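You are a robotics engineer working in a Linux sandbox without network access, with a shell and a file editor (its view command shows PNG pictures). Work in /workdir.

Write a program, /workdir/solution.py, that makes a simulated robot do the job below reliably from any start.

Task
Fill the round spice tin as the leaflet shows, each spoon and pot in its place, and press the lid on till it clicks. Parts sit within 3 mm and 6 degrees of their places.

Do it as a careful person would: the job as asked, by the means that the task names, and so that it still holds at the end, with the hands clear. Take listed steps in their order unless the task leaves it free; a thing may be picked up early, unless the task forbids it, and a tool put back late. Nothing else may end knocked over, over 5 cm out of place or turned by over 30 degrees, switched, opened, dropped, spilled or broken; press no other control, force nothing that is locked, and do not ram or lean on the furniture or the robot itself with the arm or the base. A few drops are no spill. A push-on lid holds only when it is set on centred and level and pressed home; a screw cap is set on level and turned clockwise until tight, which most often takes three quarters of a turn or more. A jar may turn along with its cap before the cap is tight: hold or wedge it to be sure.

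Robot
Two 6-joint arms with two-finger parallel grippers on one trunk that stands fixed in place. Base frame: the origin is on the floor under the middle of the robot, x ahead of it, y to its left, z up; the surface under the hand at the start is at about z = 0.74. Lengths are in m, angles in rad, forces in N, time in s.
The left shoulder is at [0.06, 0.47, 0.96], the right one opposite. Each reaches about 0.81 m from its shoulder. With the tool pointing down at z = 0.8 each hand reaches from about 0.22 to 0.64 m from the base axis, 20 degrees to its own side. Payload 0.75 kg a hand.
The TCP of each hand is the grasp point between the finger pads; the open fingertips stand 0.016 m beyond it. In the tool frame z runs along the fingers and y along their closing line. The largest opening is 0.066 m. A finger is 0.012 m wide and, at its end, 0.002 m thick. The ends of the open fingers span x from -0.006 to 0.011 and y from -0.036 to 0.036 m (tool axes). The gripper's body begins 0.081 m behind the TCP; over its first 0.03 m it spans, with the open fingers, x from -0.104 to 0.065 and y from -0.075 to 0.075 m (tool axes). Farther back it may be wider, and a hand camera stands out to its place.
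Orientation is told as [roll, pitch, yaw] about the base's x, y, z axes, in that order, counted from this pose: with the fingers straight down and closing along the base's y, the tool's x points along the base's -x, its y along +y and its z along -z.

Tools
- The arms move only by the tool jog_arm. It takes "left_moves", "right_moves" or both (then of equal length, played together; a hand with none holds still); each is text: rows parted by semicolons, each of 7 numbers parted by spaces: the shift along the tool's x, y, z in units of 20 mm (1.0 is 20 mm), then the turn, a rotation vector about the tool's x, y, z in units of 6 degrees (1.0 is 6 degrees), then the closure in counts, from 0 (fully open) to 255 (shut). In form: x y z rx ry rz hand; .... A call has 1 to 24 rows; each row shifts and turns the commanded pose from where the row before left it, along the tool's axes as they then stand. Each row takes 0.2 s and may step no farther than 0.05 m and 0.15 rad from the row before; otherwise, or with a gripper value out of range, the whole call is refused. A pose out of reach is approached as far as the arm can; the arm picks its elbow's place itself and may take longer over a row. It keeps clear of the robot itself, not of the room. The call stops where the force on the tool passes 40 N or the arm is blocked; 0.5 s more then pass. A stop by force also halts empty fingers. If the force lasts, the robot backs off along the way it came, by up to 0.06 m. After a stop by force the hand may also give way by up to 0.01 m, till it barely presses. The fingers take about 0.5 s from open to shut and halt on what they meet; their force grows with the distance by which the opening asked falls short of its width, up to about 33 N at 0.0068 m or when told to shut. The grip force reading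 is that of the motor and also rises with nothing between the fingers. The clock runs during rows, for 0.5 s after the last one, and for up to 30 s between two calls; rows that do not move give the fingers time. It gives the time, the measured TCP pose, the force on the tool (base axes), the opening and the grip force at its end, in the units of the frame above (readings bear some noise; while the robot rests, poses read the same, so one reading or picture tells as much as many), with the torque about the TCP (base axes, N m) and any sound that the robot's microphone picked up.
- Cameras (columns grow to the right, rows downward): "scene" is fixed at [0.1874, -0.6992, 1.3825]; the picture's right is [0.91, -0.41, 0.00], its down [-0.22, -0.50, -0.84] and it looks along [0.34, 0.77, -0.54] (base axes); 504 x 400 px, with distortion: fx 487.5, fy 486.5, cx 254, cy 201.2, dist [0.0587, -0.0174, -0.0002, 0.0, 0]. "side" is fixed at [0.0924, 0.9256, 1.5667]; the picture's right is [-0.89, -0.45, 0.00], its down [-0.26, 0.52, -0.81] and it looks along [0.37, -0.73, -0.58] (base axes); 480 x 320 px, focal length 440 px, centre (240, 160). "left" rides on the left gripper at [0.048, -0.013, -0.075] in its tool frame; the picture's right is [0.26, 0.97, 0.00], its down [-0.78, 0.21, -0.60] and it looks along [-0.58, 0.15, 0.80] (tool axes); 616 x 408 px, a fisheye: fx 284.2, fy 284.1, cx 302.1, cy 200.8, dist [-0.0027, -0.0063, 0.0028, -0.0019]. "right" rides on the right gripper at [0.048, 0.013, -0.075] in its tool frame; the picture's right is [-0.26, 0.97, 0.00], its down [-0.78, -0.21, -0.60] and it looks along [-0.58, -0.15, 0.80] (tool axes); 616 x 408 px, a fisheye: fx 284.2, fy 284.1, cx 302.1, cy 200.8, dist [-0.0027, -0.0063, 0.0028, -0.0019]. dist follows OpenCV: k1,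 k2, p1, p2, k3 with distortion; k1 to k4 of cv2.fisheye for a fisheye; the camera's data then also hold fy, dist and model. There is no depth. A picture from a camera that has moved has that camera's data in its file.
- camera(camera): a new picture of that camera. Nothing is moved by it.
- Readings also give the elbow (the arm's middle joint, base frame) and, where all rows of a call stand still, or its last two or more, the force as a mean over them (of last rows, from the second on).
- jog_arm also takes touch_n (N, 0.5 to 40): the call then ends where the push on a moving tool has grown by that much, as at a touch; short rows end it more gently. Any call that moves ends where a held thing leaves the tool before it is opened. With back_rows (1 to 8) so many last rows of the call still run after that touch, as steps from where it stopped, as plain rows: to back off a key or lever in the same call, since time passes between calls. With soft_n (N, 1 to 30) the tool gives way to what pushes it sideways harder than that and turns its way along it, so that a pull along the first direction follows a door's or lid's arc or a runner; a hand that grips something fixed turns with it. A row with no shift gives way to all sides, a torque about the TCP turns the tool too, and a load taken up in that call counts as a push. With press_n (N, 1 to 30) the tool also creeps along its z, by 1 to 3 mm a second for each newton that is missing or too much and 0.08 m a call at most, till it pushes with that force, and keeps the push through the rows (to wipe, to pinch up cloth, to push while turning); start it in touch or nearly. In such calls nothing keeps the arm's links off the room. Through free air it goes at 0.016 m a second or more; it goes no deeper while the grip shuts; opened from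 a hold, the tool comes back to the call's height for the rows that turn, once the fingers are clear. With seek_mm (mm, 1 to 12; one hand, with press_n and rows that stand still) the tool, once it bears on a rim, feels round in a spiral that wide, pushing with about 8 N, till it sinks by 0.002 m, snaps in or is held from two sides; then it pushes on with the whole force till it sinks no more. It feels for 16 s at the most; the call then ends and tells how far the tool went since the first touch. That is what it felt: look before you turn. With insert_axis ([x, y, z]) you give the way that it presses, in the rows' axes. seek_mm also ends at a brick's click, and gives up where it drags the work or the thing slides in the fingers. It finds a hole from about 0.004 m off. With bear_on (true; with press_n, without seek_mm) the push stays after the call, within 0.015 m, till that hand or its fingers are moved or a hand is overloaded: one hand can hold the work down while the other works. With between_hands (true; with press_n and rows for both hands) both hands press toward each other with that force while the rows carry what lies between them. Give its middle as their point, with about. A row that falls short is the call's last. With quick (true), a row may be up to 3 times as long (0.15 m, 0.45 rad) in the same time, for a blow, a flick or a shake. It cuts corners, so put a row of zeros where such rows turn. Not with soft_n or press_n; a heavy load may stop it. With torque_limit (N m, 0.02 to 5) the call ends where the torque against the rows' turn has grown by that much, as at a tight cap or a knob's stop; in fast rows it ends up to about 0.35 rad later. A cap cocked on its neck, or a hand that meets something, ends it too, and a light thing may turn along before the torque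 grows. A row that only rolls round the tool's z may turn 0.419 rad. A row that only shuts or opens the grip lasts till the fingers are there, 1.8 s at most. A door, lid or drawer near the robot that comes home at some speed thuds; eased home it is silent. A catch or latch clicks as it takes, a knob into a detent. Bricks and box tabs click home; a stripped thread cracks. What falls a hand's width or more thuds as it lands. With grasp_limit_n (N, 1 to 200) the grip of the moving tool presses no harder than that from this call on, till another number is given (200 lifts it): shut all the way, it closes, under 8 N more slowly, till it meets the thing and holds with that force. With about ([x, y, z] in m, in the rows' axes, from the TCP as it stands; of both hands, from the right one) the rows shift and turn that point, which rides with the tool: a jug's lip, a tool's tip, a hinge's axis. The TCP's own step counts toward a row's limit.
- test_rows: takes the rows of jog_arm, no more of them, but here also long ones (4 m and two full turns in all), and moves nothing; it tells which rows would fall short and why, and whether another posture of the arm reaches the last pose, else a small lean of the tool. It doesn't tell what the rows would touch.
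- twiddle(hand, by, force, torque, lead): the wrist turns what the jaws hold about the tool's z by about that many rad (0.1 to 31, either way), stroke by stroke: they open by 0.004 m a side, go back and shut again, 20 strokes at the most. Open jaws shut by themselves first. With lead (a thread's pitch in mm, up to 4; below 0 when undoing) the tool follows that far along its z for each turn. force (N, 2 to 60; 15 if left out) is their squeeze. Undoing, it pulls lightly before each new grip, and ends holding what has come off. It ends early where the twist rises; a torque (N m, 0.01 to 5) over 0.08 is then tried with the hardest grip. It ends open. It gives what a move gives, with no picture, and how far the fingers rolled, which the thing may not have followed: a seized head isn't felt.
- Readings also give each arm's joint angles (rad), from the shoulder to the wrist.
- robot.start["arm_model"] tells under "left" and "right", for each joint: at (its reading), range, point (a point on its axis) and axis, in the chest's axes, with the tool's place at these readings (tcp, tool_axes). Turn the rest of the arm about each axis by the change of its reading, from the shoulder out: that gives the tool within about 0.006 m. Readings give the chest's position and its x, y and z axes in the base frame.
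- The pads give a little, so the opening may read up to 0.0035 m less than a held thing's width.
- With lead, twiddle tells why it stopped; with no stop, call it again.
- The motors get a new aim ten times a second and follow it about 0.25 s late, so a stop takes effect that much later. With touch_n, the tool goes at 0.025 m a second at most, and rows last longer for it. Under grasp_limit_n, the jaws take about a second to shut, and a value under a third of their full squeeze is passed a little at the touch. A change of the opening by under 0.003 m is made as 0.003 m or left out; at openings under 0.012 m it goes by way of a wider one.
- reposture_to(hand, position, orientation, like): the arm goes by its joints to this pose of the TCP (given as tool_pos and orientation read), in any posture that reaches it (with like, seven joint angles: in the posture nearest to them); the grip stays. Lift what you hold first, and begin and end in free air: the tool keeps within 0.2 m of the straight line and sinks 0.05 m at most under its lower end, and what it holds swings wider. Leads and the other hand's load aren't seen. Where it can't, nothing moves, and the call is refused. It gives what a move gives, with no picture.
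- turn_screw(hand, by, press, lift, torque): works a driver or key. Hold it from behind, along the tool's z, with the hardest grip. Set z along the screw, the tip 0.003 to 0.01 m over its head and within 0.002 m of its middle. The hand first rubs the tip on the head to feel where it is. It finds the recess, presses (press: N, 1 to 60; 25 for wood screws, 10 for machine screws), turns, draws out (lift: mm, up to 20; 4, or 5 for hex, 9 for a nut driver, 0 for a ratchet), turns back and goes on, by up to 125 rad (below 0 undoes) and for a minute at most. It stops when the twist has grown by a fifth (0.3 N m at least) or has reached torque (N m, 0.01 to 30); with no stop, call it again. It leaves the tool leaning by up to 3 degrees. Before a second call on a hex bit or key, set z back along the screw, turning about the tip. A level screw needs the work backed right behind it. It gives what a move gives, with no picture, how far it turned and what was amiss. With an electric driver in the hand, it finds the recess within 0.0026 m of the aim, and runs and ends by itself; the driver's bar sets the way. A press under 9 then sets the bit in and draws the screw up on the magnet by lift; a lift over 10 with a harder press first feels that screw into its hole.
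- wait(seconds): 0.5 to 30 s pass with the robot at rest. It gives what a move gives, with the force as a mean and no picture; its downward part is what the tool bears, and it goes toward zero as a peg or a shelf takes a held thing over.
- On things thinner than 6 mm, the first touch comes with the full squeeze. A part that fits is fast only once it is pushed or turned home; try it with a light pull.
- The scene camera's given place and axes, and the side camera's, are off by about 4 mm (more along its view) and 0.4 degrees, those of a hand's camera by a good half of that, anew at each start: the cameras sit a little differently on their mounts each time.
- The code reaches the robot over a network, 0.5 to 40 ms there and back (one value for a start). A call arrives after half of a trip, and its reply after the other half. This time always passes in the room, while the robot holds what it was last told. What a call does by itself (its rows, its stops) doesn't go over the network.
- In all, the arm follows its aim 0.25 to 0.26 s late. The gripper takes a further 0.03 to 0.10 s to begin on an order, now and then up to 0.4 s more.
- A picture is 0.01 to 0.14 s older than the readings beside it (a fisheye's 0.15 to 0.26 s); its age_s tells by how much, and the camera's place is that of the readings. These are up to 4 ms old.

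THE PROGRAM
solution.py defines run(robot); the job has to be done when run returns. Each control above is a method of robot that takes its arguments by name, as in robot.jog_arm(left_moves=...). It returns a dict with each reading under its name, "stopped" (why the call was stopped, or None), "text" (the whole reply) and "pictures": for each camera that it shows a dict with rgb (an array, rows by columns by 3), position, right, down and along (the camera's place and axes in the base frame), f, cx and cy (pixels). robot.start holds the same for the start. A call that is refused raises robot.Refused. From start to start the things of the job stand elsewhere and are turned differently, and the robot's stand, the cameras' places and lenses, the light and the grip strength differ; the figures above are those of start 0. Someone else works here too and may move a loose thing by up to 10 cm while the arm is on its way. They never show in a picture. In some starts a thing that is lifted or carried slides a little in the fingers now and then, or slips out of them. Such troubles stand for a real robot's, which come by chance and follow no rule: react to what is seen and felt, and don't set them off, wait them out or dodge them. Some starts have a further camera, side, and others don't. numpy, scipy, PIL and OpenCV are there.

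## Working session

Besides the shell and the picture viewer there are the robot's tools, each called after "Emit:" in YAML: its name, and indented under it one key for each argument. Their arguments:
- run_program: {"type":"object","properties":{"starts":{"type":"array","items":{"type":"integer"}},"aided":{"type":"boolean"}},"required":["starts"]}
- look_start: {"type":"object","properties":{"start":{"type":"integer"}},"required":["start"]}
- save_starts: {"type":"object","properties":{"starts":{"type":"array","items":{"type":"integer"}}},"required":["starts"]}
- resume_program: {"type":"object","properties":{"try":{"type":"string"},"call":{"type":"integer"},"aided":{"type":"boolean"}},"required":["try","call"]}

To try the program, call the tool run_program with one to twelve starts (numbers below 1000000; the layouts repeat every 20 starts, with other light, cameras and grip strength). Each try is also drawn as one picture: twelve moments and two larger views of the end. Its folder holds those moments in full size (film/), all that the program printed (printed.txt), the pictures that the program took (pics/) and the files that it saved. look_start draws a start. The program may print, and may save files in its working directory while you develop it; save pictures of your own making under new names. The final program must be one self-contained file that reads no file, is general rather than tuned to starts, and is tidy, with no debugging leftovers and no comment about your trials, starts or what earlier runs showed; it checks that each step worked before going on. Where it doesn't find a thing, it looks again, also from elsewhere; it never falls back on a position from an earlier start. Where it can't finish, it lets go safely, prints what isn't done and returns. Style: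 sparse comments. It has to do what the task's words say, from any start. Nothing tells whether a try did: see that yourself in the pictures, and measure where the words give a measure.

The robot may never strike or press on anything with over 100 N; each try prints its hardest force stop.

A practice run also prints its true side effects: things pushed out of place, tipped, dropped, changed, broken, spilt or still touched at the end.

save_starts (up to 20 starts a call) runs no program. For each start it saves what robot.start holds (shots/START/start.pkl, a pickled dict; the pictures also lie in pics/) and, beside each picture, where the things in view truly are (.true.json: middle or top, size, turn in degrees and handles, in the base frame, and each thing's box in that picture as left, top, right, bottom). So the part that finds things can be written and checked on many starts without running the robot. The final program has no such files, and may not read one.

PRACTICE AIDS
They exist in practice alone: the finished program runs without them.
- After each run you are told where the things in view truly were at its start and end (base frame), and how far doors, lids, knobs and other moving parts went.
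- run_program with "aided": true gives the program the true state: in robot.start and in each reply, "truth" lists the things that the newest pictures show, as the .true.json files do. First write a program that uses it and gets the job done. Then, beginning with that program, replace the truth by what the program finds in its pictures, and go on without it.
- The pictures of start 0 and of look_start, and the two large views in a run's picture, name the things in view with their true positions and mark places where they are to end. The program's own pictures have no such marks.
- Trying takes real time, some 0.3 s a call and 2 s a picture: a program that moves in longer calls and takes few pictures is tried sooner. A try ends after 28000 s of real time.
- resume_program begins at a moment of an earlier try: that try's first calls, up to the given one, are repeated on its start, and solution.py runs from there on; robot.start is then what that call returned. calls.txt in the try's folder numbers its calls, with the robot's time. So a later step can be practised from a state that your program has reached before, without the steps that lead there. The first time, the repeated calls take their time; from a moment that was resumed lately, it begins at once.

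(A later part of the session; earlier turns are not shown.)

```bash
cd /workdir && cat src/e_things.py
```

```text
# ---------------------------------------------------------------- pots, spoons and lid

# How far a fit may shift and turn: a standing thing, a seated one, and a held one (along the fingers' lean, their closing line and up).
STANDING = np.array([0.006, 0.006, 0.0012, 0.02, 0.02, 0.5])
SEATED = np.array([0.001, 0.001, 0.001, 0.06, 0.06, 0.3])
HELD = np.array([0.002, 0.001, 0.003, 0.05, 0.12, 0.08])
STEP = 0.0012
TILTS, LEANS, AZIMUTHS = rad(np.arange(0, 64, 4)), rad(np.arange(-48, 60, 8)), rad(np.arange(0, 360, 10))


class Thing:
    """Its frame lies under its middle, z up; place is that frame's goal in the tin.

    solids are cylinders (x, y, radius, top), the first of them opaque. entry is the height over its goal at which it
    begins to go in, drop the one at which it is let go. likeness maps, over a plane, how much each spot looks like the thing's place.
    """

    round = True
    pad, best_tilt = np.array([0.004, 0, 0.005]), 0

    def __init__(self, name, place):
        self.name, self.place = name, place
        self.pose, self.seated, self.tries = None, False, 0

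    @property
    def grip_point(self):
        return self.grip_height * UP

    def starts(self, view, pose, seated):
        return [pose]

    def likeliest(self, view, pose):
        """The pose shifted to the spot nearby that looks most like the thing's."""
        score = self.likeness(view, frame(pose[:3, 3]), 12 * STEP)[0]
        return frame(grid(frame(pose[:3, 3]), 12 * STEP, STEP).reshape(-1, 3)[score.argmax()], pose[:3, :3])

    def spin(self, azimuth):
        """How far fingers that close from this azimuth turn the thing."""
        return 0

    def grip_cost(self, azimuth, tilt):
        return 0.6 * (tilt - self.best_tilt) ** 2

    def grip(self, azimuth, tilt):
        """The hand's pose in the thing's frame."""
        return hand_pose(self.grip_point, azimuth, tilt) @ frame(-self.pad)

    def gripped(self, tool, opening):
        """The thing's pose once the fingers have closed on it."""
        return self.pose

    def turn_cost(self, turn):
        return 0 if self.round or abs(wrap(turn)) < 0.01 else 1 + 0.5 * abs(wrap(turn))

    def best(self, fits, ease=0.0, **kw):
        best = max(fits, key=lambda f: f.merit * (f.count > self.least_count))
        note('fit', name=self.name, T=best.pose, share=best.share, count=best.count, n=len(fits), **kw)
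        return best if best.share > self.least_share * (1 - ease) and best.count > self.least_count else None

    def fit(self, views, pose, seated=False):
        """The thing standing near this pose, or None."""
        spread, pivot = (STANDING, self.grip_point) if self.round else (SEATED if seated else SEATED * [6, 6, 1, 1, 1, 1.6], np.zeros(3))
        return self.best([Fit(views, self.outline(T), T, spread, self.reaches, pivot) for T in self.starts(views[0], pose, seated)], v=views[0], w=views[-1], guess=pose, seated=seated)

    def fit_held(self, views, pose, free):
        """The thing in the fingers of the first view, or None; it may have slid and swung."""
        axes, at = rot(azimuth_of(views[0].tool) * UP), frame(self.grip_point)
        starts = [nudged(pose @ at, np.r_[slide * UP + shift * axes[:, 0], swing * axes[:, 1]]) @ inv(at)
                  for swing in rad([0, 8, -8]) for slide in (0, -0.004, 0.004, -0.009, -0.014) for shift in (0, -0.003, 0.003)]
        return self.best([Fit(views, self.outline(T), T, HELD, self.reaches, self.grip_point, axes) for T in starts], 0.25, v=views[0], guess=pose)

    @staticmethod
    def assign(things, spots, views):
        """A pose or None for each of these things of one kind; the first gets the one that stands farthest to a side."""
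        found, thing = [], things[0]
        for _, T in spots[:len(things) + 3]:
            nearest = sorted(views, key=lambda view: norm(view.eye - T[:3, 3]) + (not view.sees(apply(T, [thing.grip_point]))[0]))
            fits = sorted(filter(None, (thing.fit([view], T) for view in nearest[:3])), key=lambda f: -f.merit)
            if fits and max(f.share for f in fits) > 0.5:
                found.append((sum(f.merit for f in fits), upright(np.r_[fits[0].pose[:2, 3], T[2, 3]], yaw_of(fits[0].pose))))
        poses = [pose for _, pose in sorted(found, key=lambda item: -item[0])[:len(things)]]
        return sorted(poses, key=lambda T: -abs(T[1, 3])) + [None] * len(things)

    def sits(self, tin):
        miss = gap(tin @ self.place @ frame(self.grip_point / 2), self.pose @ frame(self.grip_point / 2))
        note('sits', name=self.name, miss=miss)
        return norm(miss[:2]) < 0.003 and abs(miss[2]) < 0.005 and norm(miss[3:5]) < rad(3.5) and (self.round or abs(miss[5]) < rad(4))


class Pot(Thing):
    solids = [(0, 0, 0.0253, 0.054)]
    width, thickness, release, grip_height, entry, drop = 0.0506, 0.0506, 0.057, 0.046, RING_HEIGHT - FLOOR, 0.001
    reaches, least_share, least_count, least_likeness = (7, 4, 3, 2), 0.45, 30, 0.9

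    def __init__(self, name, ring, tint):
        super().__init__(name + " pot", frame(RINGS[ring] + FLOOR * UP))
        self.ring, self.tint = ring, np.array(tint)

    @staticmethod
    def tint_at(view, pose):
        """Logarithms of red over green, blue over green and green of the spice."""
        points = apply(pose, np.vstack([circle(0.054 * UP, r, 16)[0] for r in (0.004, 0.008, 0.012, 0.016)]))
        colour = np.median(view.sample(view.project(points))[view.sees(points)], 0)
        r, g, b = np.log((colour + 10) / (view.white + 10))
        return np.array([r - g, b - g, g])

    def unlike(self, tint):
        return norm((tint - self.tint) / [0.08 + 0.1 * abs(self.tint[0]), 0.07 + 0.3 * abs(self.tint[1]), 0.25])

    @staticmethod
    def assign(things, spots, views):
        costs = np.full((len(things), len(spots) + len(things)), 4.0)
        for j, (score, T) in enumerate(spots):
            top = T[:3, 3] + 0.054 * UP
            tints = [Pot.tint_at(view, T) for view in views
                     if unit(view.eye - top)[2] > 0.6 and view.sees(circle(top, 0.02, 12)[0]).mean() > 0.5]
            costs[:, j] = [pot.unlike(np.median(tints, 0)) + 4 * max(1.3 - score, 0) if tints else 9 for pot in things]
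        note('costs', costs=costs, spots=spots)
        return [spots[j][1] if j < len(spots) else None for j in linear_sum_assignment(costs)[1]]

    def outline(self, pose):
        return lambda eye: [(*part, any_edge) for part in (
            circle(CAP_HEIGHT * UP, WINDOW_RADIUS, 40), circle(CAP_HEIGHT * UP, CAP_RADIUS, 40),
            arc(eye, CAP_RADIUS, 0.0461, True), flanks(eye, CAP_RADIUS, np.linspace(0.016, 0.052, 7)))]

    def loose_grips(self):
        """Hand poses that take it by its sides or its ends however it lies, each with its point between the pads."""
        axis = self.pose[:3, 2]
        for azimuth, tilt in itertools.product(AZIMUTHS, LEANS):
            R = hand_pose(np.zeros(3), azimuth, tilt)[:3, :3]
            along = R[:, 1] @ axis
            if abs(along) < 0.3:
                line, point = unit(R[:, 1] - along * axis), (0.027 - 0.019 * np.clip(1.4 * R[:, 2] @ axis, -1, 1)) * UP
            elif abs(along) > 0.93:
                line, point = np.sign(along) * axis, 0.027 * UP - 0.014 * R[:, 2] @ self.pose[:3, :3]
            else:
                continue
            yield frame(apply(self.pose, point), rot(np.cross(R[:, 1], line)) @ R) @ frame(-self.pad), point

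    def likeness(self, view, T, half):
        rgb, seen = view.plan(T @ frame(CAP_HEIGHT * UP), half + 24 * STEP, STEP)
        score = roundness(rgb, seen, WINDOW_RADIUS / STEP, 0.8) + roundness(rgb, seen, CAP_RADIUS / STEP, 0.8)
        return score[24:-24, 24:-24], cv2.blur(seen.astype(np.float32), (43, 43))[24:-24, 24:-24] > 0.75

    def starts(self, view, pose, seated):
        best = self.likeliest(view, pose)
        return [pose, best] + [shifted(best, d) for d in 0.003 * heading(rad(np.arange(0, 360, 60)))]


class Spoon(Thing):
    """Its bowl is wide along x and opens toward -y."""

    round = False
    solids = [(0, 0, 0.005, 0.062), (-0.006, -0.0008, 0.004, 0.059), (0.006, -0.0008, 0.004, 0.059)]
    pad, best_tilt = np.array([0.0033, 0, 0.001]), rad(28)
    width, thickness, release, grip_height, entry, drop = 0.02, 0.009, 0.027, 0.051, SOCKET_HEIGHT - FLOOR, 0.002
    reaches, least_share, least_count, least_likeness = (14, 8, 4, 2, 2), 0.37, 15, 0.15

    def __init__(self, socket):
        super().__init__("spoon", frame(SOCKETS[socket] + FLOOR * UP))

    def starts(self, view, pose, seated):
        spots = [pose] if seated else [pose, self.likeliest(view, pose)]
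        return [T @ upright(np.zeros(3), turn) for T in spots for turn in rad(np.arange(0, 360, 45))]

    @staticmethod
    def by_edges(azimuth):
        return abs(np.cos(azimuth)) < np.cos(rad(55))

    def spin(self, azimuth):
        return 0 if self.by_edges(azimuth) else wrap(2 * azimuth) / 2

    def grip_cost(self, azimuth, tilt):
        return super().grip_cost(azimuth, tilt) + self.by_edges(azimuth) * (1.5 + 4 * np.cos(azimuth) ** 2)

    def grip(self, azimuth, tilt):
        roll = 0 if self.by_edges(azimuth) else np.sign(np.cos(azimuth)) * TOE_IN
        return hand_pose(self.grip_point, azimuth, tilt) @ frame(R=rot([roll, 0, 0])) @ frame(-self.pad)

    def gripped(self, tool, opening):
        """The bowl's rim comes to lie flat on a finger, unless the fingers have caught it by its edges."""
        if opening > self.thickness + 0.003:
            return self.pose
        face = tool[:3, :3] @ [0, np.sign(self.pose[:3, 1] @ tool[:3, 1]) * np.cos(TOE_IN), -np.sin(TOE_IN)]
        stem = unit(self.pose[:3, 2] - face * (self.pose[:3, 2] @ face))
        return frame(apply(self.pose, self.grip_point), np.c_[np.cross(face, stem), face, stem]) @ frame(-self.grip_point)

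    @staticmethod
    def stem(eye, low, high):
        z = np.arange(max(low, 0.002), high, 0.002)
        parts = [flanks(eye, np.interp(z, [0.027, 0.039], [0.0033, 0.00225]), z)] + [arc(eye, 0.003, 0, True, 16)] * int(low <= 0)
        return [np.vstack(part) for part in zip(*parts)]

    def outline(self, pose):
        centre, axes = np.array([0, -0.0033, 0.051]), np.array([0.00965, 0.0077, 0.00965])

        def edges(eye):
            points, along = self.stem(eye, TABLE + 0.026 - pose[2, 3] if lean_of(pose) < 0.5 else 0, 0.039)
            e, d = (eye - centre) / axes, unit((points - eye) / axes)
            clear = norm(e - (d @ e)[:, None] * d, axis=1) > 1.1
            return [(*shell(eye, centre, axes), leaves_brass), (points[clear], along[clear], leaves_brass)]
        return edges

    def fit_held(self, views, pose, free):
        """By the stem alone, since the fingers hide the bowl; its end counts only while it hangs free."""
        axes, at = rot(azimuth_of(views[0].tool) * UP), frame(self.grip_point)
        low, spread = (0, HELD) if free else (0.016, HELD * [1, 1, 0.1, 1, 1, 1])
        starts = [nudged(pose @ at, np.r_[slide * UP, swing * axes[:, 1]]) @ inv(at)
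                  for swing in rad([0, 8, -8, 16, -16]) for slide in ([0, -0.005] if free else [0])]
        return self.best([Fit(views, lambda eye: [(*self.stem(eye, low, 0.037), leaves_brass)], T, spread, self.reaches, self.grip_point, axes)
                          for T in starts], v=views[0], w=views[-1], guess=pose, low=low)

    def likeness(self, view, T, half):
        rgb, seen = view.plan(T @ frame(self.grip_point), half, STEP)
        disc = cv2.getStructuringElement(cv2.MORPH_ELLIPSE, (21, 21))
        spots = cv2.morphologyEx(brass(rgb).clip(0).astype(np.float32), cv2.MORPH_TOPHAT, disc)
        return cv2.GaussianBlur(spots, (0, 0), 2.5), cv2.erode(seen.astype(np.uint8), disc) > 0


class Lid(Thing):
    solids = [(0, 0, 0.014, 0.064), (0, 0, 0.1035, 0.039)]
    width, thickness, release, grip_height, entry, drop = 0.0276, 0.0276, 0.045, 0.056, 0.012, 0.002
    reaches, least_share, least_count, least_likeness = (12, 7, 4, 2, 2), 0.3, 30, 0.5

    def __init__(self):
        super().__init__("lid", frame(0.0345 * UP))

    def outline(self, pose):
        return self.edges

    @staticmethod
    def edges(eye):
        return [(*circle(0.039 * UP, 0.1027, 120), any_edge), (*circle(0.0045 * UP, 0.1035, 120), dark_line),
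                (*flanks(eye, 0.0138, np.linspace(0.052, 0.061, 5)), any_edge),
                (*arc(eye, 0.0109, 0.039, True, 24), any_edge), (*arc(eye, 0.0134, 0.064, False, 24), any_edge)]

    def likeness(self, view, T, half):
        plans = [view.plan(T @ frame(z * UP), half, STEP) for z in (0.0045, 0.039)]
        score = sum(roundness(rgb, seen, 0.103 / STEP, 1.5) for rgb, seen in plans)
        return score, cv2.blur(plans[0][1].astype(np.float32), (171, 171)) > 0.55


def leaflet():
    """The parts in the leaflet's order."""
    return [Spoon(1), Spoon(0), Pot("salt", 0, (0.02, 0, 0.47)),
            Pot("cardamom", 3, (-0.21, -0.5, 0.03)), Pot("turmeric", 2, (0.27, -0.85, 0.15)), Pot("chilli", 1, (0.84, -0.12, -0.55)),
            Pot("coriander", 6, (0.14, -0.29, 0.17)), Pot("pepper", 5, (0.03, -0.04, -0.62)), Pot("cumin", 4, (0.26, -0.26, -0.44)), Lid()]


def spots_of(thing, views, count):
    """Where the views agree on a thing like this, standing on the table: (likeness, pose), best first."""
    area, half = frame([0.54, 0, TABLE + 0.008 * isinstance(thing, Spoon)]), 330 * STEP
    points, total, weight = grid(area, half, STEP), 0, 0
    for view in views:
        score, seen = thing.likeness(view, area, half)
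        steep = seen & (norm(points[..., :2] - view.eye[:2], axis=-1) < 1.3 * (view.eye[2] - TABLE - 0.05))
        total = total + steep * cv2.dilate(score, np.ones((5, 5), np.uint8))
        weight = weight + steep
    score = cv2.GaussianBlur((total / (weight + 0.5)).astype(np.float32), (0, 0), 1.5)
    return [(score[s], frame(points[s])) for s in peaks(score - thing.least_likeness, 15, count)]
```

```bash
cd /workdir && cat src/f_plan.py
```

```text
# ---------------------------------------------------------------- choosing a grip

GAPE = 0.01
# The hand takes the thing at pose start, with the tool's point pad at the thing's point, and lets go at pose end.
Plan = collections.namedtuple("Plan", "merit arm start end pad point")


def box(xs, ys, zs):
    return np.stack(np.meshgrid(xs, ys, zs), -1).reshape(-1, 3)


def hand_points(opening):
    """The outside of fingers, rail, camera and body in the tool's frame."""
    fingers = [box(np.linspace(-0.0004 - 0.36 * d, 0.0097 + 0.16 * d, 3), side * (opening / 2 + np.array([0, 0.002 + 0.5 * d])), [0.0153 - d])
               for d in (0, 0.005, 0.01, 0.015, 0.02, 0.028, 0.036, 0.046, 0.058, 0.07) for side in (1, -1)]
    across = np.linspace(-1, 1, 5)
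    return np.vstack(fingers + [box([-0.022, 0.022], np.linspace(-0.075, 0.075, 9), [-0.07, -0.105]),
                                box([0.04, 0.065], 0.03 * across, [-0.072, -0.086, -0.1]),
                                box([-0.104, -0.08, -0.055], 0.045 * across, [-0.093, -0.125]),
                                box([-0.045, 0.045], 0.04 * across, [-0.12, -0.15, -0.18, -0.21])])


class Scene:
    """What the hand has to keep clear of. Beyond the ground that the job's things stand on, anything may stand."""

    def __init__(self, tin, things, ground):
        self.solids = [(inv(tin), TIN_RADIUS - 0.002, TIN_RADIUS, TIN_HEIGHT + 0.003), (inv(tin), -1, TIN_RADIUS, SOCKET_HEIGHT)]
        self.solids += [(inv(thing.pose @ frame([x, y, 0])), -1, radius, top)
                        for thing in things if thing.pose is not None for x, y, radius, top in thing.solids]
        hull = cv2.convexHull(np.array(ground, np.float32)[:, :2].copy())[:, 0]
        self.normals = unit((np.roll(hull, -1, 0) - hull) @ [[0, -1], [1, 0]])
        self.bounds = (self.normals * hull).sum(1)

    def clearance(self, points):
        least = points[:, 2].min() - TABLE
        for back, inner, outer, top in self.solids:
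            p = apply(back, points)
            r = np.hypot(p[:, 0], p[:, 1])
            least = min(least, np.max([r - outer, inner - r, p[:, 2] - top, -p[:, 2]], 0).min())
        return least

    def room(self, spot):
        """The radius of the free circle about a spot of the table."""
        beyond = (self.normals @ spot[:2] - self.bounds).max()
        return min([0.02 - beyond] + [norm(inv(back)[:2, 3] - spot[:2]) - outer for back, _, outer, _ in self.solids])

    def trespass(self, points):
        outside = (points[:, :2] @ self.normals.T - self.bounds).max(1)
        return np.minimum(outside, TABLE + 0.16 - points[:, 2]).clip(0).max()

    def merit(self, arm, T, hand):
        slack = min(arm.slack(T), arm.slack(shifted(T, 0.035 * UP)))
        if slack < 0.012:
            return -np.inf
        points = apply(T, hand)
        clearance = self.clearance(points)
        if clearance < -0.002:
            return -np.inf
        aside = abs(wrap(azimuth_of(T) - arm.bearing(T[:3, 3])))
        return (-np.exp(-clearance / 0.004) * 3 - np.exp(-slack / 0.04) * 3.5 - self.trespass(points) / 0.03
                - 0.05 * aside - 3 * max(aside - rad(110), 0))


def azimuth_of(T):
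    return np.arctan2(-T[0, 1], T[1, 1])


def tilt_of(T):
    return np.arctan2(T[:3, 2] @ heading(azimuth_of(T)), -T[2, 2])


def carry_path(arm, start, end, height):
    """From over the start to over the end, in an arc about the shoulder."""
    ends = []
    for T in (arm.raised(start, height), arm.raised(end, height)):
        bearing = arm.bearing(T[:3, 3])
        ends.append([bearing, norm(T[:2, 3] - arm.shoulder[:2]), T[2, 3], wrap(azimuth_of(T) - bearing), tilt_of(T)])
    return [arm.raised(hand_pose(np.r_[arm.shoulder[:2], z] + reach * heading(bearing), bearing + aside, tilt), z)
            for bearing, reach, z, aside, tilt in np.linspace(*ends, 9)]


def passable(arm, path):
    return min(arm.slack(T) for T in path) > 0 and np.abs(np.diff([arm.joints_for(T) for T in path], axis=0)).max() < 0.7


def best_grip(arms, scene, thing, goal):
    """The arm and the grip that suit both the thing's place and the goal."""
    wide, narrow = hand_points(thing.width + GAPE), hand_points(thing.release)
    release, options = shifted(goal, thing.drop * UP), []
    for arm in arms:
        for tilt in TILTS:
            grips = [(azimuth, thing.grip(azimuth, tilt)) for azimuth in AZIMUTHS]
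            here = [(scene.merit(arm, thing.pose @ grip, wide) - thing.grip_cost(a, tilt), a - thing.spin(a), thing.pose @ grip) for a, grip in grips]
            here = [option for option in here if option[0] > -np.inf]
            there = [(scene.merit(arm, release @ grip, narrow), b, release @ grip) for b, grip in grips if here]
            options += [(first + second - thing.turn_cost(b - a), arm, start, end)
                        for first, a, start in here for second, b, end in there if second > -np.inf]
    for merit, arm, start, end in sorted(options, key=lambda option: -option[0])[:300]:
        if passable(arm, carry_path(arm, start, end, start[2, 3] + 0.08)):
            note('plan', name=thing.name, h=arm.name, merit=merit, start=start, end=end)
            return Plan(merit, arm, start, end, thing.pad, thing.grip_point)
    return None


def free_spot(arms, scene):
    """A roomy spot of the table that both arms reach."""
    def merit(spot):
        return min(scene.room(spot), 0.075) - 0.3 * max(norm(spot[:2] - arm.shoulder[:2]) for arm in arms) - (scene.room(spot) < 0.04)
    return max(box(np.arange(0.28, 0.54, 0.01), np.arange(-0.16, 0.17, 0.01), [TABLE]), key=merit)


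def best_relay(arms, scene, pot):
    """A way to stand a pot on a free spot, or failing that to lay it there."""
    spot, hand, options = free_spot(arms, scene), hand_points(pot.width + GAPE), []
    for arm in arms:
        ends = [hand_pose(spot + 0.035 * UP, azimuth, tilt) @ frame(-pot.pad) for azimuth in AZIMUTHS for tilt in LEANS]
        merits, turns = np.array([scene.merit(arm, T, hand) - 0.6 * tilt_of(T) ** 2 for T in ends]), np.array(ends)[:, :3, :3]
        for start, point in pot.loose_grips():
            first = scene.merit(arm, start, hand) - 0.6 * tilt_of(start) ** 2
            lean = np.arccos((turns @ (inv(start) @ pot.pose)[:3, 2])[:, 2].clip(-1, 1))
            totals = first + merits - np.select([lean < rad(30), np.abs(lean - rad(90)) < rad(20)], [8 * lean, 12 + np.abs(lean - rad(90))], np.inf)
            options += [(totals[k], arm, start, turns[k], point) for k in np.argsort(-totals)[:8] if totals[k] > -np.inf]
    for merit, arm, start, R, point in sorted(options, key=lambda option: -option[0])[:300]:
        lying = frame(R=R) @ inv(start) @ pot.pose
        height = 0.027 * abs(lying[2, 2]) + CAP_RADIUS * np.sin(lean_of(lying)) + 0.0015
        end = frame(spot + height * UP - apply(lying, 0.027 * UP), R)
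        if scene.merit(arm, end, hand) > -np.inf and passable(arm, carry_path(arm, start, end, max(start[2, 3], end[2, 3]) + 0.08)):
            note('plan', name='relay', h=arm.name, merit=merit, start=start, end=end)
            return Plan(merit, arm, start, end, pot.pad, point)
    return None


def best_pinch(arms, scene, spoon, goal):
    """A grip with the fingertips on the top of a spoon's bowl, over the pots, that turns it like the goal."""
    point, hand = 0.056 * UP, hand_points(spoon.width + GAPE)
    grips = [goal @ hand_pose(point, flip, tilt) @ frame(-FINGERTIP) for flip in (0, np.pi) for tilt in TILTS[:10]]
    plan = max((Plan(scene.merit(arm, T, hand) - 6 * tilt_of(T), arm, T, T, FINGERTIP, point) for arm in arms for T in grips),
               key=lambda plan: plan.merit)
    note('plan', name='square', h=plan.arm.name, merit=plan.merit, start=plan.start, end=plan.start)
    return plan if plan.merit > -np.inf else None


def best_turn(arm, scene, thing, held, goal):
    """The held thing's turn about its axis, from the goal's, that suits the hand best."""
    hand, options = hand_points(thing.release), []
    for turn in AZIMUTHS:
        T = goal @ upright(thing.drop * UP, turn) @ inv(held)
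        options.append((scene.merit(arm, T, hand) - thing.turn_cost(turn), turn, T))
    for merit, turn, T in sorted(options, key=lambda option: -option[0]):
        if merit > -np.inf and passable(arm, carry_path(arm, arm.pose, T, T[2, 3] + 0.08)):
            note('msg', text='turn %.0f merit %.1f az %.0f' % (deg(turn), merit, deg(azimuth_of(T))))
            return turn
    raise Trouble("the %s's place is out of reach" % thing.name)


def hand_for(arm, held, goal, usual):
    """The hand's pose that has the held thing's foot at the goal, as upright as the reach allows."""
    turn = gap(usual, goal @ inv(held))[3:]
    for share in (1, 0.7, 0.4, 0):
        R = rot(share * turn) @ usual[:3, :3]
        T = frame(goal[:3, 3] - R @ held[:3, 3], R)
        if arm.slack(T) > min(0.05, arm.slack(usual) - 0.015):
            return T
    raise Trouble("the place is out of reach")


def arm_points(arm, q):
    elbow, wrist, _ = arm.links(q)
    return np.vstack([apply(arm.pose_at(q), hand_points(arm.opening)), np.linspace(elbow, wrist, 8)])


def best_watch(arm, other, tin, point):
    """A pose that shows a point in the tin across the other hand's line of sight, or None."""
    busy, options = arm_points(other, other.q), []
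    for way, aside, reach in itertools.product(AZIMUTHS, rad([0, -40, 40, -80, 80]), (0.17, 0.2, 0.23)):
        eye = point + reach * (1.2 * UP - heading(way))
        T = hand_pose(np.zeros(3), way + aside, np.arctan2(np.cos(aside), 1.2) - rad(10))
        T = shifted(T, eye - (T @ arm.mount)[:3, 3])
        across = abs(np.sin(way - azimuth_of(other.pose)))
        if (across > 0.5 and arm.slack(T) > 0.03 and norm(T[:2, 3]) > 0.27 and abs(wrap(way + aside - arm.bearing(eye))) < rad(115)
                and over_wall(apply(inv(tin), [point]), apply(inv(tin), eye))[0] and cdist(np.linspace(point, eye, 20), busy).min() > 0.018):
            options.append((across - 4 * reach - 0.1 * abs(aside), T))
    for _, T in sorted(options, key=lambda option: -option[0]):
        if all(cdist(arm_points(arm, q), busy).min() > 0.06 for q in np.linspace(arm.joints_for(T), arm.q, 6)):
            return T
    return None
```

```bash
cd /workdir && sed -n 1,290p src/g_job.py
```

```text
# ---------------------------------------------------------------- the job

FREE_HEIGHT, CLEAR_HEIGHT, HOVER = TABLE + 0.21, TABLE + 0.085, 0.045
# Calibration views: azimuth from the shoulder's bearing, tilt, distance, bearing in the picture (degrees, m).
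SIGHTS = [(0, 0, 0.21, 18), (0, 30, 0.2, 18), (45, 28, 0.22, 15), (75, 0, 0.24, 26), (0, -15, 0.22, 20), (0, 10, 0.33, 28),
          (-75, 0, 0.24, 26), (-45, 28, 0.22, 15), (0, 42, 0.22, 15), (-30, 8, 0.27, 33), (30, 8, 0.27, 33),
          (35, 50, 0.21, 8), (-35, 50, 0.21, 8)]
# Spots that a survey looks at, for the left hand and mirrored for the right.
SURVEY = [(0.34, 0.13), (0.36, -0.04), (0.52, -0.02), (0.5, 0.13), (0.67, 0.11)]


def parking(arm):
    side = np.sign(arm.shoulder[1])
    return hand_pose([0.33, 0.33 * side, TABLE + 0.3], -0.5 * side)


class Job:
    """load is the thing in the working hand, held its pose in that tool's frame, source the hand's pose where it was taken."""

    def __init__(self, robot):
        self.robot = robot
        self.left, self.right = self.arms = [Arm(robot, name) for name in ("left", "right")]
        self.things = leaflet()
        self.lid = self.things[-1]
        self.tin, self.ground, self.surveys = None, [], 0
        self.working = self.watching = None
        self.load = self.held = self.source = None

    # moving

    def travel(self, arm, T):
        way = [arm.raised(U, FREE_HEIGHT) for U in (arm.pose, T) if U[2, 3] < FREE_HEIGHT - 0.02]
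        arm.swing(*way, T)

    def park(self, arm):
        self.travel(arm, parking(arm))
        self.working = None

    def go(self, arm, T):
        if self.working not in (None, arm):
            self.park(self.working)
        self.working = arm
        self.travel(arm, T)

    def watch(self, point):
        """Brings the idle hand's camera to bear on the point, if it can."""
        idle = self.left if self.working is self.right else self.right
        T = best_watch(idle, self.working, self.tin, point)
        if T is not None:
            self.watching = idle
            idle.swing(T)

    def end_watch(self):
        if self.watching:
            self.watching.swing(parking(self.watching))
            self.watching = None

    def wake(self):
        for arm in self.arms:
            arm.anchor(shifted(arm.read, 0.02 * UP))
            self.park(arm)

    def look_at(self, arm, point, distance=0.27, aside=0.0, least_tilt=0):
        """A view of the point from as steep as the arm can."""
        for tilt in rad(np.arange(least_tilt, 45, 5)):
            T = arm.viewpoint(point, arm.bearing(point) + aside, tilt, distance)
            if arm.slack(T) > 0.03:
                self.go(arm, T)
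                return arm.look()
        return None

    # seeing

    def search_tin(self):
        for x, y in ((0.42, -0.1), (0.35, -0.24), (0.42, 0.05), (0.58, -0.15)):
            point = np.array([x, y, TABLE])
            view = self.look_at(self.right, point, 0.33)
            fit = view and find_tin(view, point)
            if fit:
                return upright(np.r_[fit.pose[:2, 3], TABLE], yaw_of(fit.pose))
        raise Trouble("the tin was not found")

    def sights(self, arm, tin):
        """Views of the empty tin from all round, each with its fit."""
        middle, views = tin[:3, 3] + RING_HEIGHT * UP, []
        for azimuth, tilt, distance, bearing in SIGHTS:
            T = arm.viewpoint(middle, arm.bearing(middle) + rad(azimuth), rad(tilt), distance, rad(bearing))
            if arm.slack(T) > 0.02:
                arm.swing(T) if views else self.go(arm, T)
                views.append(arm.look())
        if len(views) < 4:
            raise Trouble("the tin is out of the %s hand's sight" % arm.name)
        arm.mount, sights = fit_mount(views), []
        for view in views:
            view.mount = arm.mount
            fit = find_tin(view, middle, 0.16)
            note('cal', h=arm.name, v=view, T=fit and fit.pose, w=fit and fit.weight, share=fit and fit.share)
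            if fit:
                fit.pose = turned_like(fit.pose, tin)
                sights.append((arm, view, fit))
        if len(sights) < 4:
            raise Trouble("the %s hand had too few views of the tin" % arm.name)
        arm.white = np.median([floor_colour(view, fit.pose) for _, view, fit in sights], 0)
        return sights

    def calibrate(self):
        """Learns each arm's reading errors from views of the empty tin, which must stand still meanwhile."""
        tin = self.search_tin()
        sights = self.sights(self.right, tin) + self.sights(self.left, tin)
        _, first_view, first = sights[0]
        self.go(self.right, first_view.tool)
        last = find_tin(self.right.look(), tin[:3, 3], 0.16)
        note('msg', text='tin again %s' % (last and (1e3 * (last.pose - first.pose)[:3, 3]).round(1)))
        if not last or norm((last.pose - first.pose)[:2, 3]) > 0.005:
            raise Trouble("the tin was moved")
        tin, misses = fit_errors(self.arms, sights, tin)
        tints = np.nanmedian([socket_tints(view, fit.pose) for _, view, fit in sights], 0)
        self.tin = sixth_turn(tin, np.minimum(tints, np.roll(tints, -1)).argmax())
        self.ground += list(circle(self.tin[:3, 3], TIN_RADIUS, 16)[0])
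        note('calib', tin=self.tin, misses=misses, tints=tints, errors=[a.errors for a in self.arms])

    def survey(self):
        """Finds everything that is not yet in its place, each time from a little elsewhere."""
        views, offset = [], 0.025 * (self.surveys > 0) * heading(2.4 * self.surveys) + (TABLE + 0.04) * UP
        self.surveys += 1
        for arm in sorted(self.arms, key=lambda arm: arm is not self.working):
            views += [self.look_at(arm, offset + [x, y * np.sign(arm.shoulder[1]), 0]) for x, y in SURVEY]
        views = [view for view in views if view]
        for v in views: note('survey', v=v)
        loose = [thing for thing in self.things if not self.placed(thing)]
        taken = [thing.pose[:2, 3] for thing in self.things if self.placed(thing)] + list(apply(self.tin, SOCKETS)[:, :2])
        for kind in (Spoon, Pot, Lid):
            things = [thing for thing in loose if isinstance(thing, kind)]
            if not things:
                continue
            spots = [(score, T) for score, T in spots_of(things[0], views, 14) if all(norm(T[:2, 3] - p) > 0.015 for p in taken)]
            for thing, pose in zip(things, kind.assign(things, spots, views)):
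                thing.pose, thing.seated = pose, False
                if pose is not None:
                    self.ground += list(circle(pose[:3, 3], thing.solids[0][2] + 0.005, 16)[0])
        note('found', poses={t.name + str(i): t.pose for i, t in enumerate(self.things)})

    @property
    def filled(self):
        return [pot.ring for pot in self.things if isinstance(pot, Pot) and pot.seated]

    def filled_outline(self, eye):
        """The edges of the tin and of the pots in it."""
        edges = tin_outline(eye, self.filled) + socket_outline(eye)
        for pot in self.things:
            if pot.seated and isinstance(pot, Pot):
                T = inv(self.tin) @ pot.pose
                edges += [(apply(T, points), along @ T[:3, :3].T, response) for points, along, response in pot.outline(T)(eye)[:2]]
        return edges

    def screened(self, view, but=None):
        """The view, told what stands in the way."""
        if self.load:
            self.load.pose = self.working.pose @ self.held
        view.screens = [(thing.pose[:3, 3], thing.solids[0][2] + 0.001, thing.solids[0][3])
                        for thing in self.things if thing.pose is not None and thing is not but]
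        return view

    def fit_tin(self, view):
        """Two fits: of all that is seen of the tin and its pots, and from there of the tin's own edges."""
        whole = Fit([self.screened(view)], self.filled_outline, self.tin, [0.003, 0.003, 0.002, 0.01, 0.01, 0.02], (8, 5, 3, 2, 2))
        own = Fit([view], lambda eye: tin_outline(eye, self.filled), whole.pose, [0.0003] * 3 + [0.002] * 3, (2,))
        note('tin', v=view, T=own.pose, share=own.share, count=own.count, whole=whole.count, ws=whole.share)
        return whole, own

    def see_tin(self, view):
        """The tin as this view has it."""
        whole, own = self.fit_tin(view)
        if whole.seen < 30:
            return self.tin
        if whole.share < 0.3 and (own.share < 0.4 or own.count < 10):
            raise Trouble("the tin is not where it was")
        self.note_tin(own.pose)
        return own.pose

    def note_tin(self, T):
        """The tin stands here, and what is in it has gone along."""
        T = upright(np.r_[T[:2, 3], TABLE], yaw_of(T))
        for thing in self.things:
            if thing.pose is not None and thing is not self.load and norm((thing.pose - self.tin)[:2, 3]) < TIN_RADIUS:
                thing.pose = T @ inv(self.tin) @ thing.pose
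        self.tin = T

    def refind_tin(self, arm):
        last = self.tin
        for offset in (0, *0.07 * heading(rad([0, 120, 240]))):
            view, fits = self.look_at(arm, last[:3, 3] + offset, 0.3), []
            for T in [last] + tin_spots(view, last[:3, 3], 0.26, yaw_of(last), self.filled) if view else []:
                self.note_tin(T)
                fits.append(self.fit_tin(view))
            fits = [(whole.count, own.pose) for whole, own in fits if max(whole.share, own.share) > 0.42 and whole.count > 100]
            if fits:
                self.note_tin(max(fits, key=lambda fit: fit[0])[1])
                self.ground += list(circle(self.tin[:3, 3], TIN_RADIUS, 16)[0])
                return
        self.note_tin(last)
        raise Trouble("the tin was not found")

    def sight_of_tin(self, arm, T):
        """T steepened and drawn back until the camera has half of the tin in view."""
        ahead = heading(azimuth_of(T))
        steep = hand_pose(T[:3, 3], azimuth_of(T), min(tilt_of(T), rad(38)))
        to_tin = self.tin[:3, 3] + RING_HEIGHT * UP - (steep @ arm.mount)[:3, 3]
        back = max(-to_tin[2] * np.tan(tilt_of(steep)) - to_tin @ ahead, 0)
        return max((shifted(steep, -d * ahead) for d in back + np.array([0, -0.02, 0.02, -0.04, 0.04, 0.07])),
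                   key=lambda U: min(arm.slack(U), 0.03))

    def aligned(self, views, thing):
        """The tin's pose in the first view. The other views are made to agree with it, and all are screened for the thing."""
        tins = [self.see_tin(view) for view in views]
        for view, tin in zip(views, tins):
            self.screened(view, thing).tool = tins[0] @ inv(tin) @ view.tool
        return tins[0]

    def see_loose(self, views, thing):
        """Updates the pose of a thing that is to be picked up."""
        fit = thing.fit([self.screened(view, thing) for view in views], thing.pose)
        if not fit:
            thing.pose = None
            raise Trouble("the %s is not where it was" % thing.name)
        thing.pose = fit.pose

    def see_seated(self, views, thing):
        """Updates the pose of a thing in its place, and whether it sits well. Returns whether it was seen."""
        tin = self.aligned(views, thing)
        fit = thing.fit(views, upright((tin @ thing.place)[:3, 3], yaw_of(thing.pose)), seated=True)
        if fit:
            thing.pose = fit.pose
        thing.seated = bool(fit) and thing.sits(tin)
        return bool(fit)

    def see_held(self, free=True):
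        """Updates how the load lies in the hand. Returns the tin's pose."""
        views = [arm.look() for arm in (self.working, self.watching) if arm]
        self.check_grip()
        tin = self.aligned(views, self.load)
        fit = self.load.fit_held(views, views[0].tool @ self.held, free)
        if fit:
            self.held = inv(views[0].tool) @ fit.pose
        elif free:
            name = self.load.name
            if self.load.round:
                self.set_down(self.source)
            raise Trouble("the %s was not seen in the hand" % name)
        return tin

    def inspect(self, things):
        """Sees from three sides whether these things sit in their places."""
        point = np.mean([apply(self.tin @ thing.place, thing.grip_point) for thing in things], 0)
        arm = min(self.arms, key=lambda arm: norm(point - arm.shoulder))
        views = [self.look_at(arm, point, 0.165 + 0.005 * len(things), aside, 10) for aside in rad([-60, 60, 0])]
        views = [view for view in reversed(views) if view]
        if not views:
            raise Trouble("the tin is out of reach")
        for thing in things:
            if not self.see_seated(views, thing):
                thing.pose = None
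                raise Trouble("the %s is not in its place" % thing.name)

    # handling

    def placed(self, thing):
        return thing.pose is not None and thing is not self.load and norm((self.tin @ thing.place - thing.pose)[:3, 3]) < 0.008

    def scene(self, *but):
        return Scene(self.tin, [thing for thing in self.things if thing not in but], self.ground)

    def check_grip(self):
        if self.working.opening < self.load.thickness - 0.007:
            thing, self.load = self.load, None
            thing.pose = None
            raise Trouble("the %s has slipped out" % thing.name)

    def close_on(self, thing, plan, see, force=200, height=0.003):
        """Grips the thing, whose pose see(views, thing) keeps up to date."""
        def aim(rise):
            return frame(apply(thing.pose, plan.point) + rise * UP, plan.start[:3, :3]) @ frame(-plan.pad)

        arm = plan.arm
        arm.closure = closure_for(thing.width + GAPE)
        self.go(arm, aim(HOVER))
        see([arm.look()], thing)
        arm.settle(aim(0.035), plan.pad, within=0.001, height=0.004, turn=rad(2))
```

```bash
cd /workdir && sed -n 290,530p src/g_job.py; cat ex9.py
```

```text
        arm.settle(aim(0.035), plan.pad, within=0.001, height=0.004, turn=rad(2))
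        arm.slide(apply(thing.pose, plan.point)[2] - apply(arm.pose, plan.pad)[2], plan.pad, 0.06)
        see([arm.look()], thing)
        arm.settle(aim(0), plan.pad, within=0.001, height=height, turn=rad(4))
        arm.grip(0, rows=5 if force > 8 else 12, grasp_limit_n=force)
        thing.seated = False
        held = inv(arm.pose) @ thing.gripped(arm.pose, arm.opening)
        note('gripped', name=thing.name, opening=arm.opening, held=held)
        if not thing.thickness - 0.007 < arm.opening < thing.width + 0.005:
            raise Trouble("the %s was not gripped" % thing.name)
        self.load, self.source = thing, arm.pose
        self.held = shifted(held, [0, -apply(held, plan.point)[1], 0])

    def let_go(self):
        """Opens and rises."""
        arm, thing = self.working, self.load
        thing.pose = arm.pose @ self.held
        arm.grip(max(thing.release, arm.opening + 0.008), rows=4)
        self.load = None
        arm.slide(0.035, thing.pad, 0.06)

    def draw_rest(self, other):
        """Where the other spoon is hard to reach, draws their rest a little nearer by the spoon in the hand."""
        arm, apart = self.working, (self.load.pose - other.pose)[:3, 3] * [1, 1, 0]
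        plan = best_grip(self.arms, self.scene(self.load, other), other, self.tin @ other.place)
        if norm(apart) < 0.08 and (not plan or plan.merit < -8.5):
            arm.slide(0.005, self.held[:3, 3])
            arm.move(shifted(arm.pose, 0.03 * unit(apart)), speed=0.03)
            self.source, other.pose = shifted(self.source, 0.03 * unit(apart)), shifted(other.pose, 0.03 * unit(apart))
            note('msg', text='drew the rest')

    def put(self):
        """Takes the load to its place, lets go and sees whether it sits."""
        arm, thing = self.working, self.load
        place = thing.place @ upright(np.zeros(3), best_turn(arm, self.scene(thing), thing, self.held, self.tin @ thing.place))
        usual = self.tin @ place @ inv(self.held)

        def aim(height, ahead=0.0):
            return hand_for(arm, self.held, shifted(tin @ place, height * UP + ahead * heading(azimuth_of(usual))), usual)

        def height():
            return (arm.pose @ self.held)[2, 3] - (tin @ place)[2, 3]

        def slide_to(level, speed=0.04, learn=True):
            arm.slide(level - height(), self.held[:3, 3], speed, learn)

        arm.slide(0.025, self.held[:3, 3], 0.06)
        over = arm.raised(usual, CLEAR_HEIGHT + thing.grip_height + 0.025 * (thing is self.lid))
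        arm.swing(*carry_path(arm, arm.pose, self.sight_of_tin(arm, over), over[2, 3]))
        tin = self.see_held() if thing.round else self.see_tin(arm.look())
        arm.swing(arm.raised(aim(0), over[2, 3]))
        arm.move(aim(thing.entry + 0.02, 0.003), speed=0.08)
        if not thing.round:
            self.watch(apply(tin @ place, thing.entry * UP))
        for ahead in (0, 0, -0.002, 0.002, -0.0035, 0.0035):
            tin = self.see_held()
            arm.settle(aim(thing.entry + 0.018, ahead), self.held[:3, 3], within=0.001, height=0.004, turn=rad(1.5))
            slide_to(thing.entry + 0.006)
            arm.settle(aim(thing.entry + 0.006, ahead), self.held[:3, 3], within=0.0006, height=0.003, turn=rad(5))
            slide_to(max(thing.entry - 0.01, thing.drop), 0.025, False)
            tin = self.see_held(free=False)
            mouth = apply(inv(tin @ place) @ arm.pose @ self.held, (thing.entry - height()) * UP)
            note('down', name=thing.name, miss=np.r_[mouth[:2], height()], lean=lean_of(arm.pose @ self.held))
            if height() < thing.entry - 0.006 and norm(mouth[:2]) < 0.0035:
                break
            slide_to(thing.entry + 0.02, learn=False)
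        else:
            raise Trouble("the %s did not go in" % thing.name)
        if height() > thing.drop + 0.002:
            slide_to(thing.drop, 0.025, False)
        self.end_watch()
        self.let_go()
        if isinstance(thing, Pot):
            self.see_seated([arm.look()], thing)
        if not thing.seated:
            self.inspect([thing])

    def square_up(self, spoon):
        """Turns a spoon in its socket by pinching its bowl, and rights it by bringing the bowl over the socket."""
        yaw = yaw_of(spoon.pose) + np.clip(wrap(yaw_of(self.tin) - yaw_of(spoon.pose)), -rad(48), rad(48))
        plan = best_pinch(self.arms, self.scene(spoon), spoon, upright((self.tin @ spoon.place)[:3, 3], yaw))
        if not plan:
            raise Trouble("no grip was found to turn the spoon")
        self.close_on(spoon, plan, self.see_seated, force=5, height=0.0015)
        arm = plan.arm
        miss = (self.tin @ spoon.place)[:3, 3] - apply(arm.pose @ self.held, plan.point)
        note('msg', text='miss %s' % (1e3 * miss[:2]).round(1))
        arm.settle(shifted(arm.pose, miss * [1, 1, 0]), plan.pad, within=0.0007, height=0.002, turn=rad(2))
        self.let_go()
        self.inspect([spoon])

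    def take_spoon(self, spoon, plan):
        """Turns the spoon to face the fingers first and holds it upright, since a canted one carries its rest along."""
        arm, foot = plan.arm, None
        if abs(spoon.spin(azimuth_of(plan.start) - yaw_of(spoon.pose))) > rad(15):
            self.close_on(spoon, plan, self.see_loose, force=5)
            foot = apply(spoon.pose, plan.point) - plan.point
            self.let_go()
        self.close_on(spoon, plan, self.see_loose)
        if foot is not None:
            stem = unit(apply(arm.pose @ self.held, plan.point) - foot)
            note('msg', text='stem %s' % (deg(stem[:2]).round(1),))
            goal = frame(foot, rot(np.cross(stem, UP))) @ frame(-foot) @ arm.pose
            arm.settle(goal, apply(inv(arm.pose), foot), within=0.0015, height=0.003, turn=rad(2.5))
        for other in self.things:
            if not other.round and other is not spoon and other.pose is not None and not self.placed(other):
                self.draw_rest(other)

    def relay(self, pot):
        """Moves a pot to a free spot, from where it is easier to put in its place."""
        plan = best_relay(self.arms, self.scene(pot), pot)
        if not plan:
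            raise Trouble("no grip was found for the %s" % pot.name)
        self.close_on(pot, plan, self.see_loose)
        self.set_down(plan.end)

    def fetch(self, thing):
        """Picks the thing up, or brings it nearer to that."""
        if thing.pose is None:
            raise Trouble("the %s was not found" % thing.name)
        plan = best_grip(self.arms, self.scene(thing), thing, self.tin @ thing.place)
        if isinstance(thing, Pot) and (not plan or plan.merit < -4.5 and thing.tries == 1):
            self.relay(thing)
        elif not plan:
            raise Trouble("no grip was found for the %s" % thing.name)
        elif thing.round:
            self.close_on(thing, plan, self.see_loose)
        else:
            self.take_spoon(thing, plan)

    def press_lid(self):
        """Presses the knob with the shut fingertips till the lid snaps home."""
        def aim(arm, height):
            top = apply(self.lid.pose, (KNOB_HEIGHT + height) * UP)
            return hand_pose(top, arm.bearing(top)) @ frame(-FINGERTIP)

        arm = max(self.arms, key=lambda arm: min(arm.slack(aim(arm, 0)), 0.15) + 0.01 * (arm is self.working))
        arm.closure = closure_for(MAX_OPENING)
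        self.go(arm, aim(arm, 0.04))
        self.lid.seated = False
        if not self.see_seated([arm.look()], self.lid):
            raise Trouble("the lid is not where it was")
        arm.grip(0, rows=4)
        arm.settle(aim(arm, 0.025), FINGERTIP, within=0.0015, height=0.005, turn=rad(3))
        arm.slide(aim(arm, 0.005)[2, 3] - arm.pose[2, 3], FINGERTIP)
        arm.press(lambda: self.snapped)
        arm.press(lambda: False, arm.reply[arm.name + "_force"][2] + 3)
        arm.send([arm.joints_of(shifted(arm.read, 0.035 * UP))] * 2)
        self.lid.seated = self.snapped

    def set_down(self, T):
        """Carries the load to where the hand has this pose, and lets go."""
        arm, foot = self.working, self.held[:3, 3]
        height = max(arm.pose[2, 3], CLEAR_HEIGHT + 0.04)
        arm.slide(min(height - arm.pose[2, 3], 0.025), foot, 0.06)
        arm.swing(*carry_path(arm, arm.pose, T, height))
        arm.move(shifted(T, 0.035 * UP), speed=0.08)
        arm.settle(shifted(T, 0.03 * UP), foot, within=0.0015, height=0.004, turn=rad(3))
        arm.slide(T[2, 3] + 0.001 - arm.pose[2, 3], foot, learn=False)
        self.check_grip()
        self.let_go()

    def come_clear(self):
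        """Takes the hands up from whatever they are at."""
        self.end_watch()
        arm = self.working
        if arm and not self.load and arm.closure == closure_for(0) and arm.opening > 0.002:
            arm.grip(arm.opening + 0.012, rows=4)
        if arm and arm.pose[2, 3] < CLEAR_HEIGHT + 0.02:
            arm.slide(0.04, np.zeros(3), learn=False)

    def recover(self, give_up_load):
        self.come_clear()
        if self.load:
            self.check_grip()
            if give_up_load:
                self.set_down(self.source)
        if not self.load:
            for arm in self.arms:
                arm.closure = closure_for(MAX_OPENING)
        if self.tin is not None:
            self.refind_tin(self.working if self.load else self.right)
            if not self.load:
                self.survey()

    # the whole

    @property
    def snapped(self):
        return any(word in arm.sounds for arm in self.arms for word in ("snap", "click"))

    def pending(self):
        """The first thing of the leaflet that still needs work; a spoon that stays askew in its socket is left so."""
        return next((thing for thing in self.things
                     if not thing.seated and (thing.round or thing.tries < 10 or not self.placed(thing))), None)

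    def advance(self):
        """The next step of the leaflet, or a correction."""
        if self.tin is None:
            self.calibrate()
            return self.survey()
        if self.pending() is self.lid and not self.load and not self.placed(self.lid):
            self.inspect(self.things[:-1])
        thing = self.load or self.pending()
        if thing is None:
            return self.press_lid()
        thing.tries += 1
        if not thing.round and self.placed(thing):
            self.square_up(thing)
        elif not self.load:
            self.fetch(thing)
        if self.load:
            self.put()
        print(thing.name[:2] + '-+'[int(thing.seated)], end=' ')

    def work(self):
        self.wake()
        troubles, in_a_row = 0, 0
        for _ in range(70):
            if self.snapped or troubles > 4 or in_a_row > 2:
                break
            try:
                if in_a_row:
                    self.recover(in_a_row > 2)
                self.advance()
                in_a_row = 0
            except Trouble as trouble:
                print(trouble, self.robot.n)
                note('msg', text=str(trouble))
                troubles, in_a_row = troubles + 1, in_a_row + 1

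    def leave(self):
        self.come_clear()
        if self.load:
            self.set_down(self.source)
        if self.working:
            self.park(self.working)


def run(robot):
    robot=Spy(robot); j=Job(robot); rng=np.random.default_rng(int(1e6*abs(robot.start['left_tool_pos'][0]+robot.start['right_tool_pos'][2]*1.37)))
    def drop(th,where):
        plan=best_grip(j.arms,j.scene(th),th,j.tin@th.place)
        if not plan: return
        j.close_on(th,plan,j.see_loose) if th.round else j.take_spoon(th,plan)
        arm=plan.arm; arm.slide(.025,j.held[:3,3],.06)
        path=carry_path(arm,arm.pose,plan.end,CLEAR_HEIGHT+th.grip_height+.025*(th is j.lid))
        arm.swing(*path[:where+1])
        if th.round and th is not j.lid and where<5: 
            T=nudged(arm.pose,np.r_[0,0,0,arm.pose[:3,1]*rad(rng.uniform(15,35))*(1 if tilt_of(arm.pose)>.3 else -1)])
            if arm.slack(T)>0: arm.swing(T)
        at=arm.pose@j.held; arm.grip(arm.opening+.008,rows=6); j.load=None; th.pose=None; arm.closure=0
        V=[j.look_at(a,np.array([x,y*np.sign(a.shoulder[1]),TABLE+.04])) for a in sorted(j.arms,key=lambda a:a is not j.working) for x,y in SURVEY]
        p=np.r_[at[:2,3],TABLE+.03]; a=min(j.arms,key=lambda a:norm(p-a.shoulder))
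        W=[j.look_at(a,p,.22,s,10) for s in rad([-60,60,0])]
        for k,v in enumerate(V+W):
            if v: note('fallview',v=v,near=k>=len(V))
        note('fall',name=th.name,at=at,tin=j.tin,poses=[t.pose for t in j.things],seated=[t.seated for t in j.things],truth=robot.wait(seconds=.5).get('truth'))
    try:
        j.wake(); j.advance(); k=rng.integers(0,6)
        for i,th in enumerate(j.things):
            try:
                if i==0: drop(th,rng.integers(1,9))
                elif i==1: continue
                elif i==9: drop(th,rng.integers(1,9))
                elif i-2<k: j.fetch(th); j.put()
                elif i-2==k: drop(th,rng.integers(6,9))
                elif i-2<k+3: drop(th,rng.integers(1,6))
            except Trouble as e:
                print(i,e); j.come_clear()
                if j.load: j.set_down(j.source)
    except Trouble as e: print(e)
    finally: dump()
```

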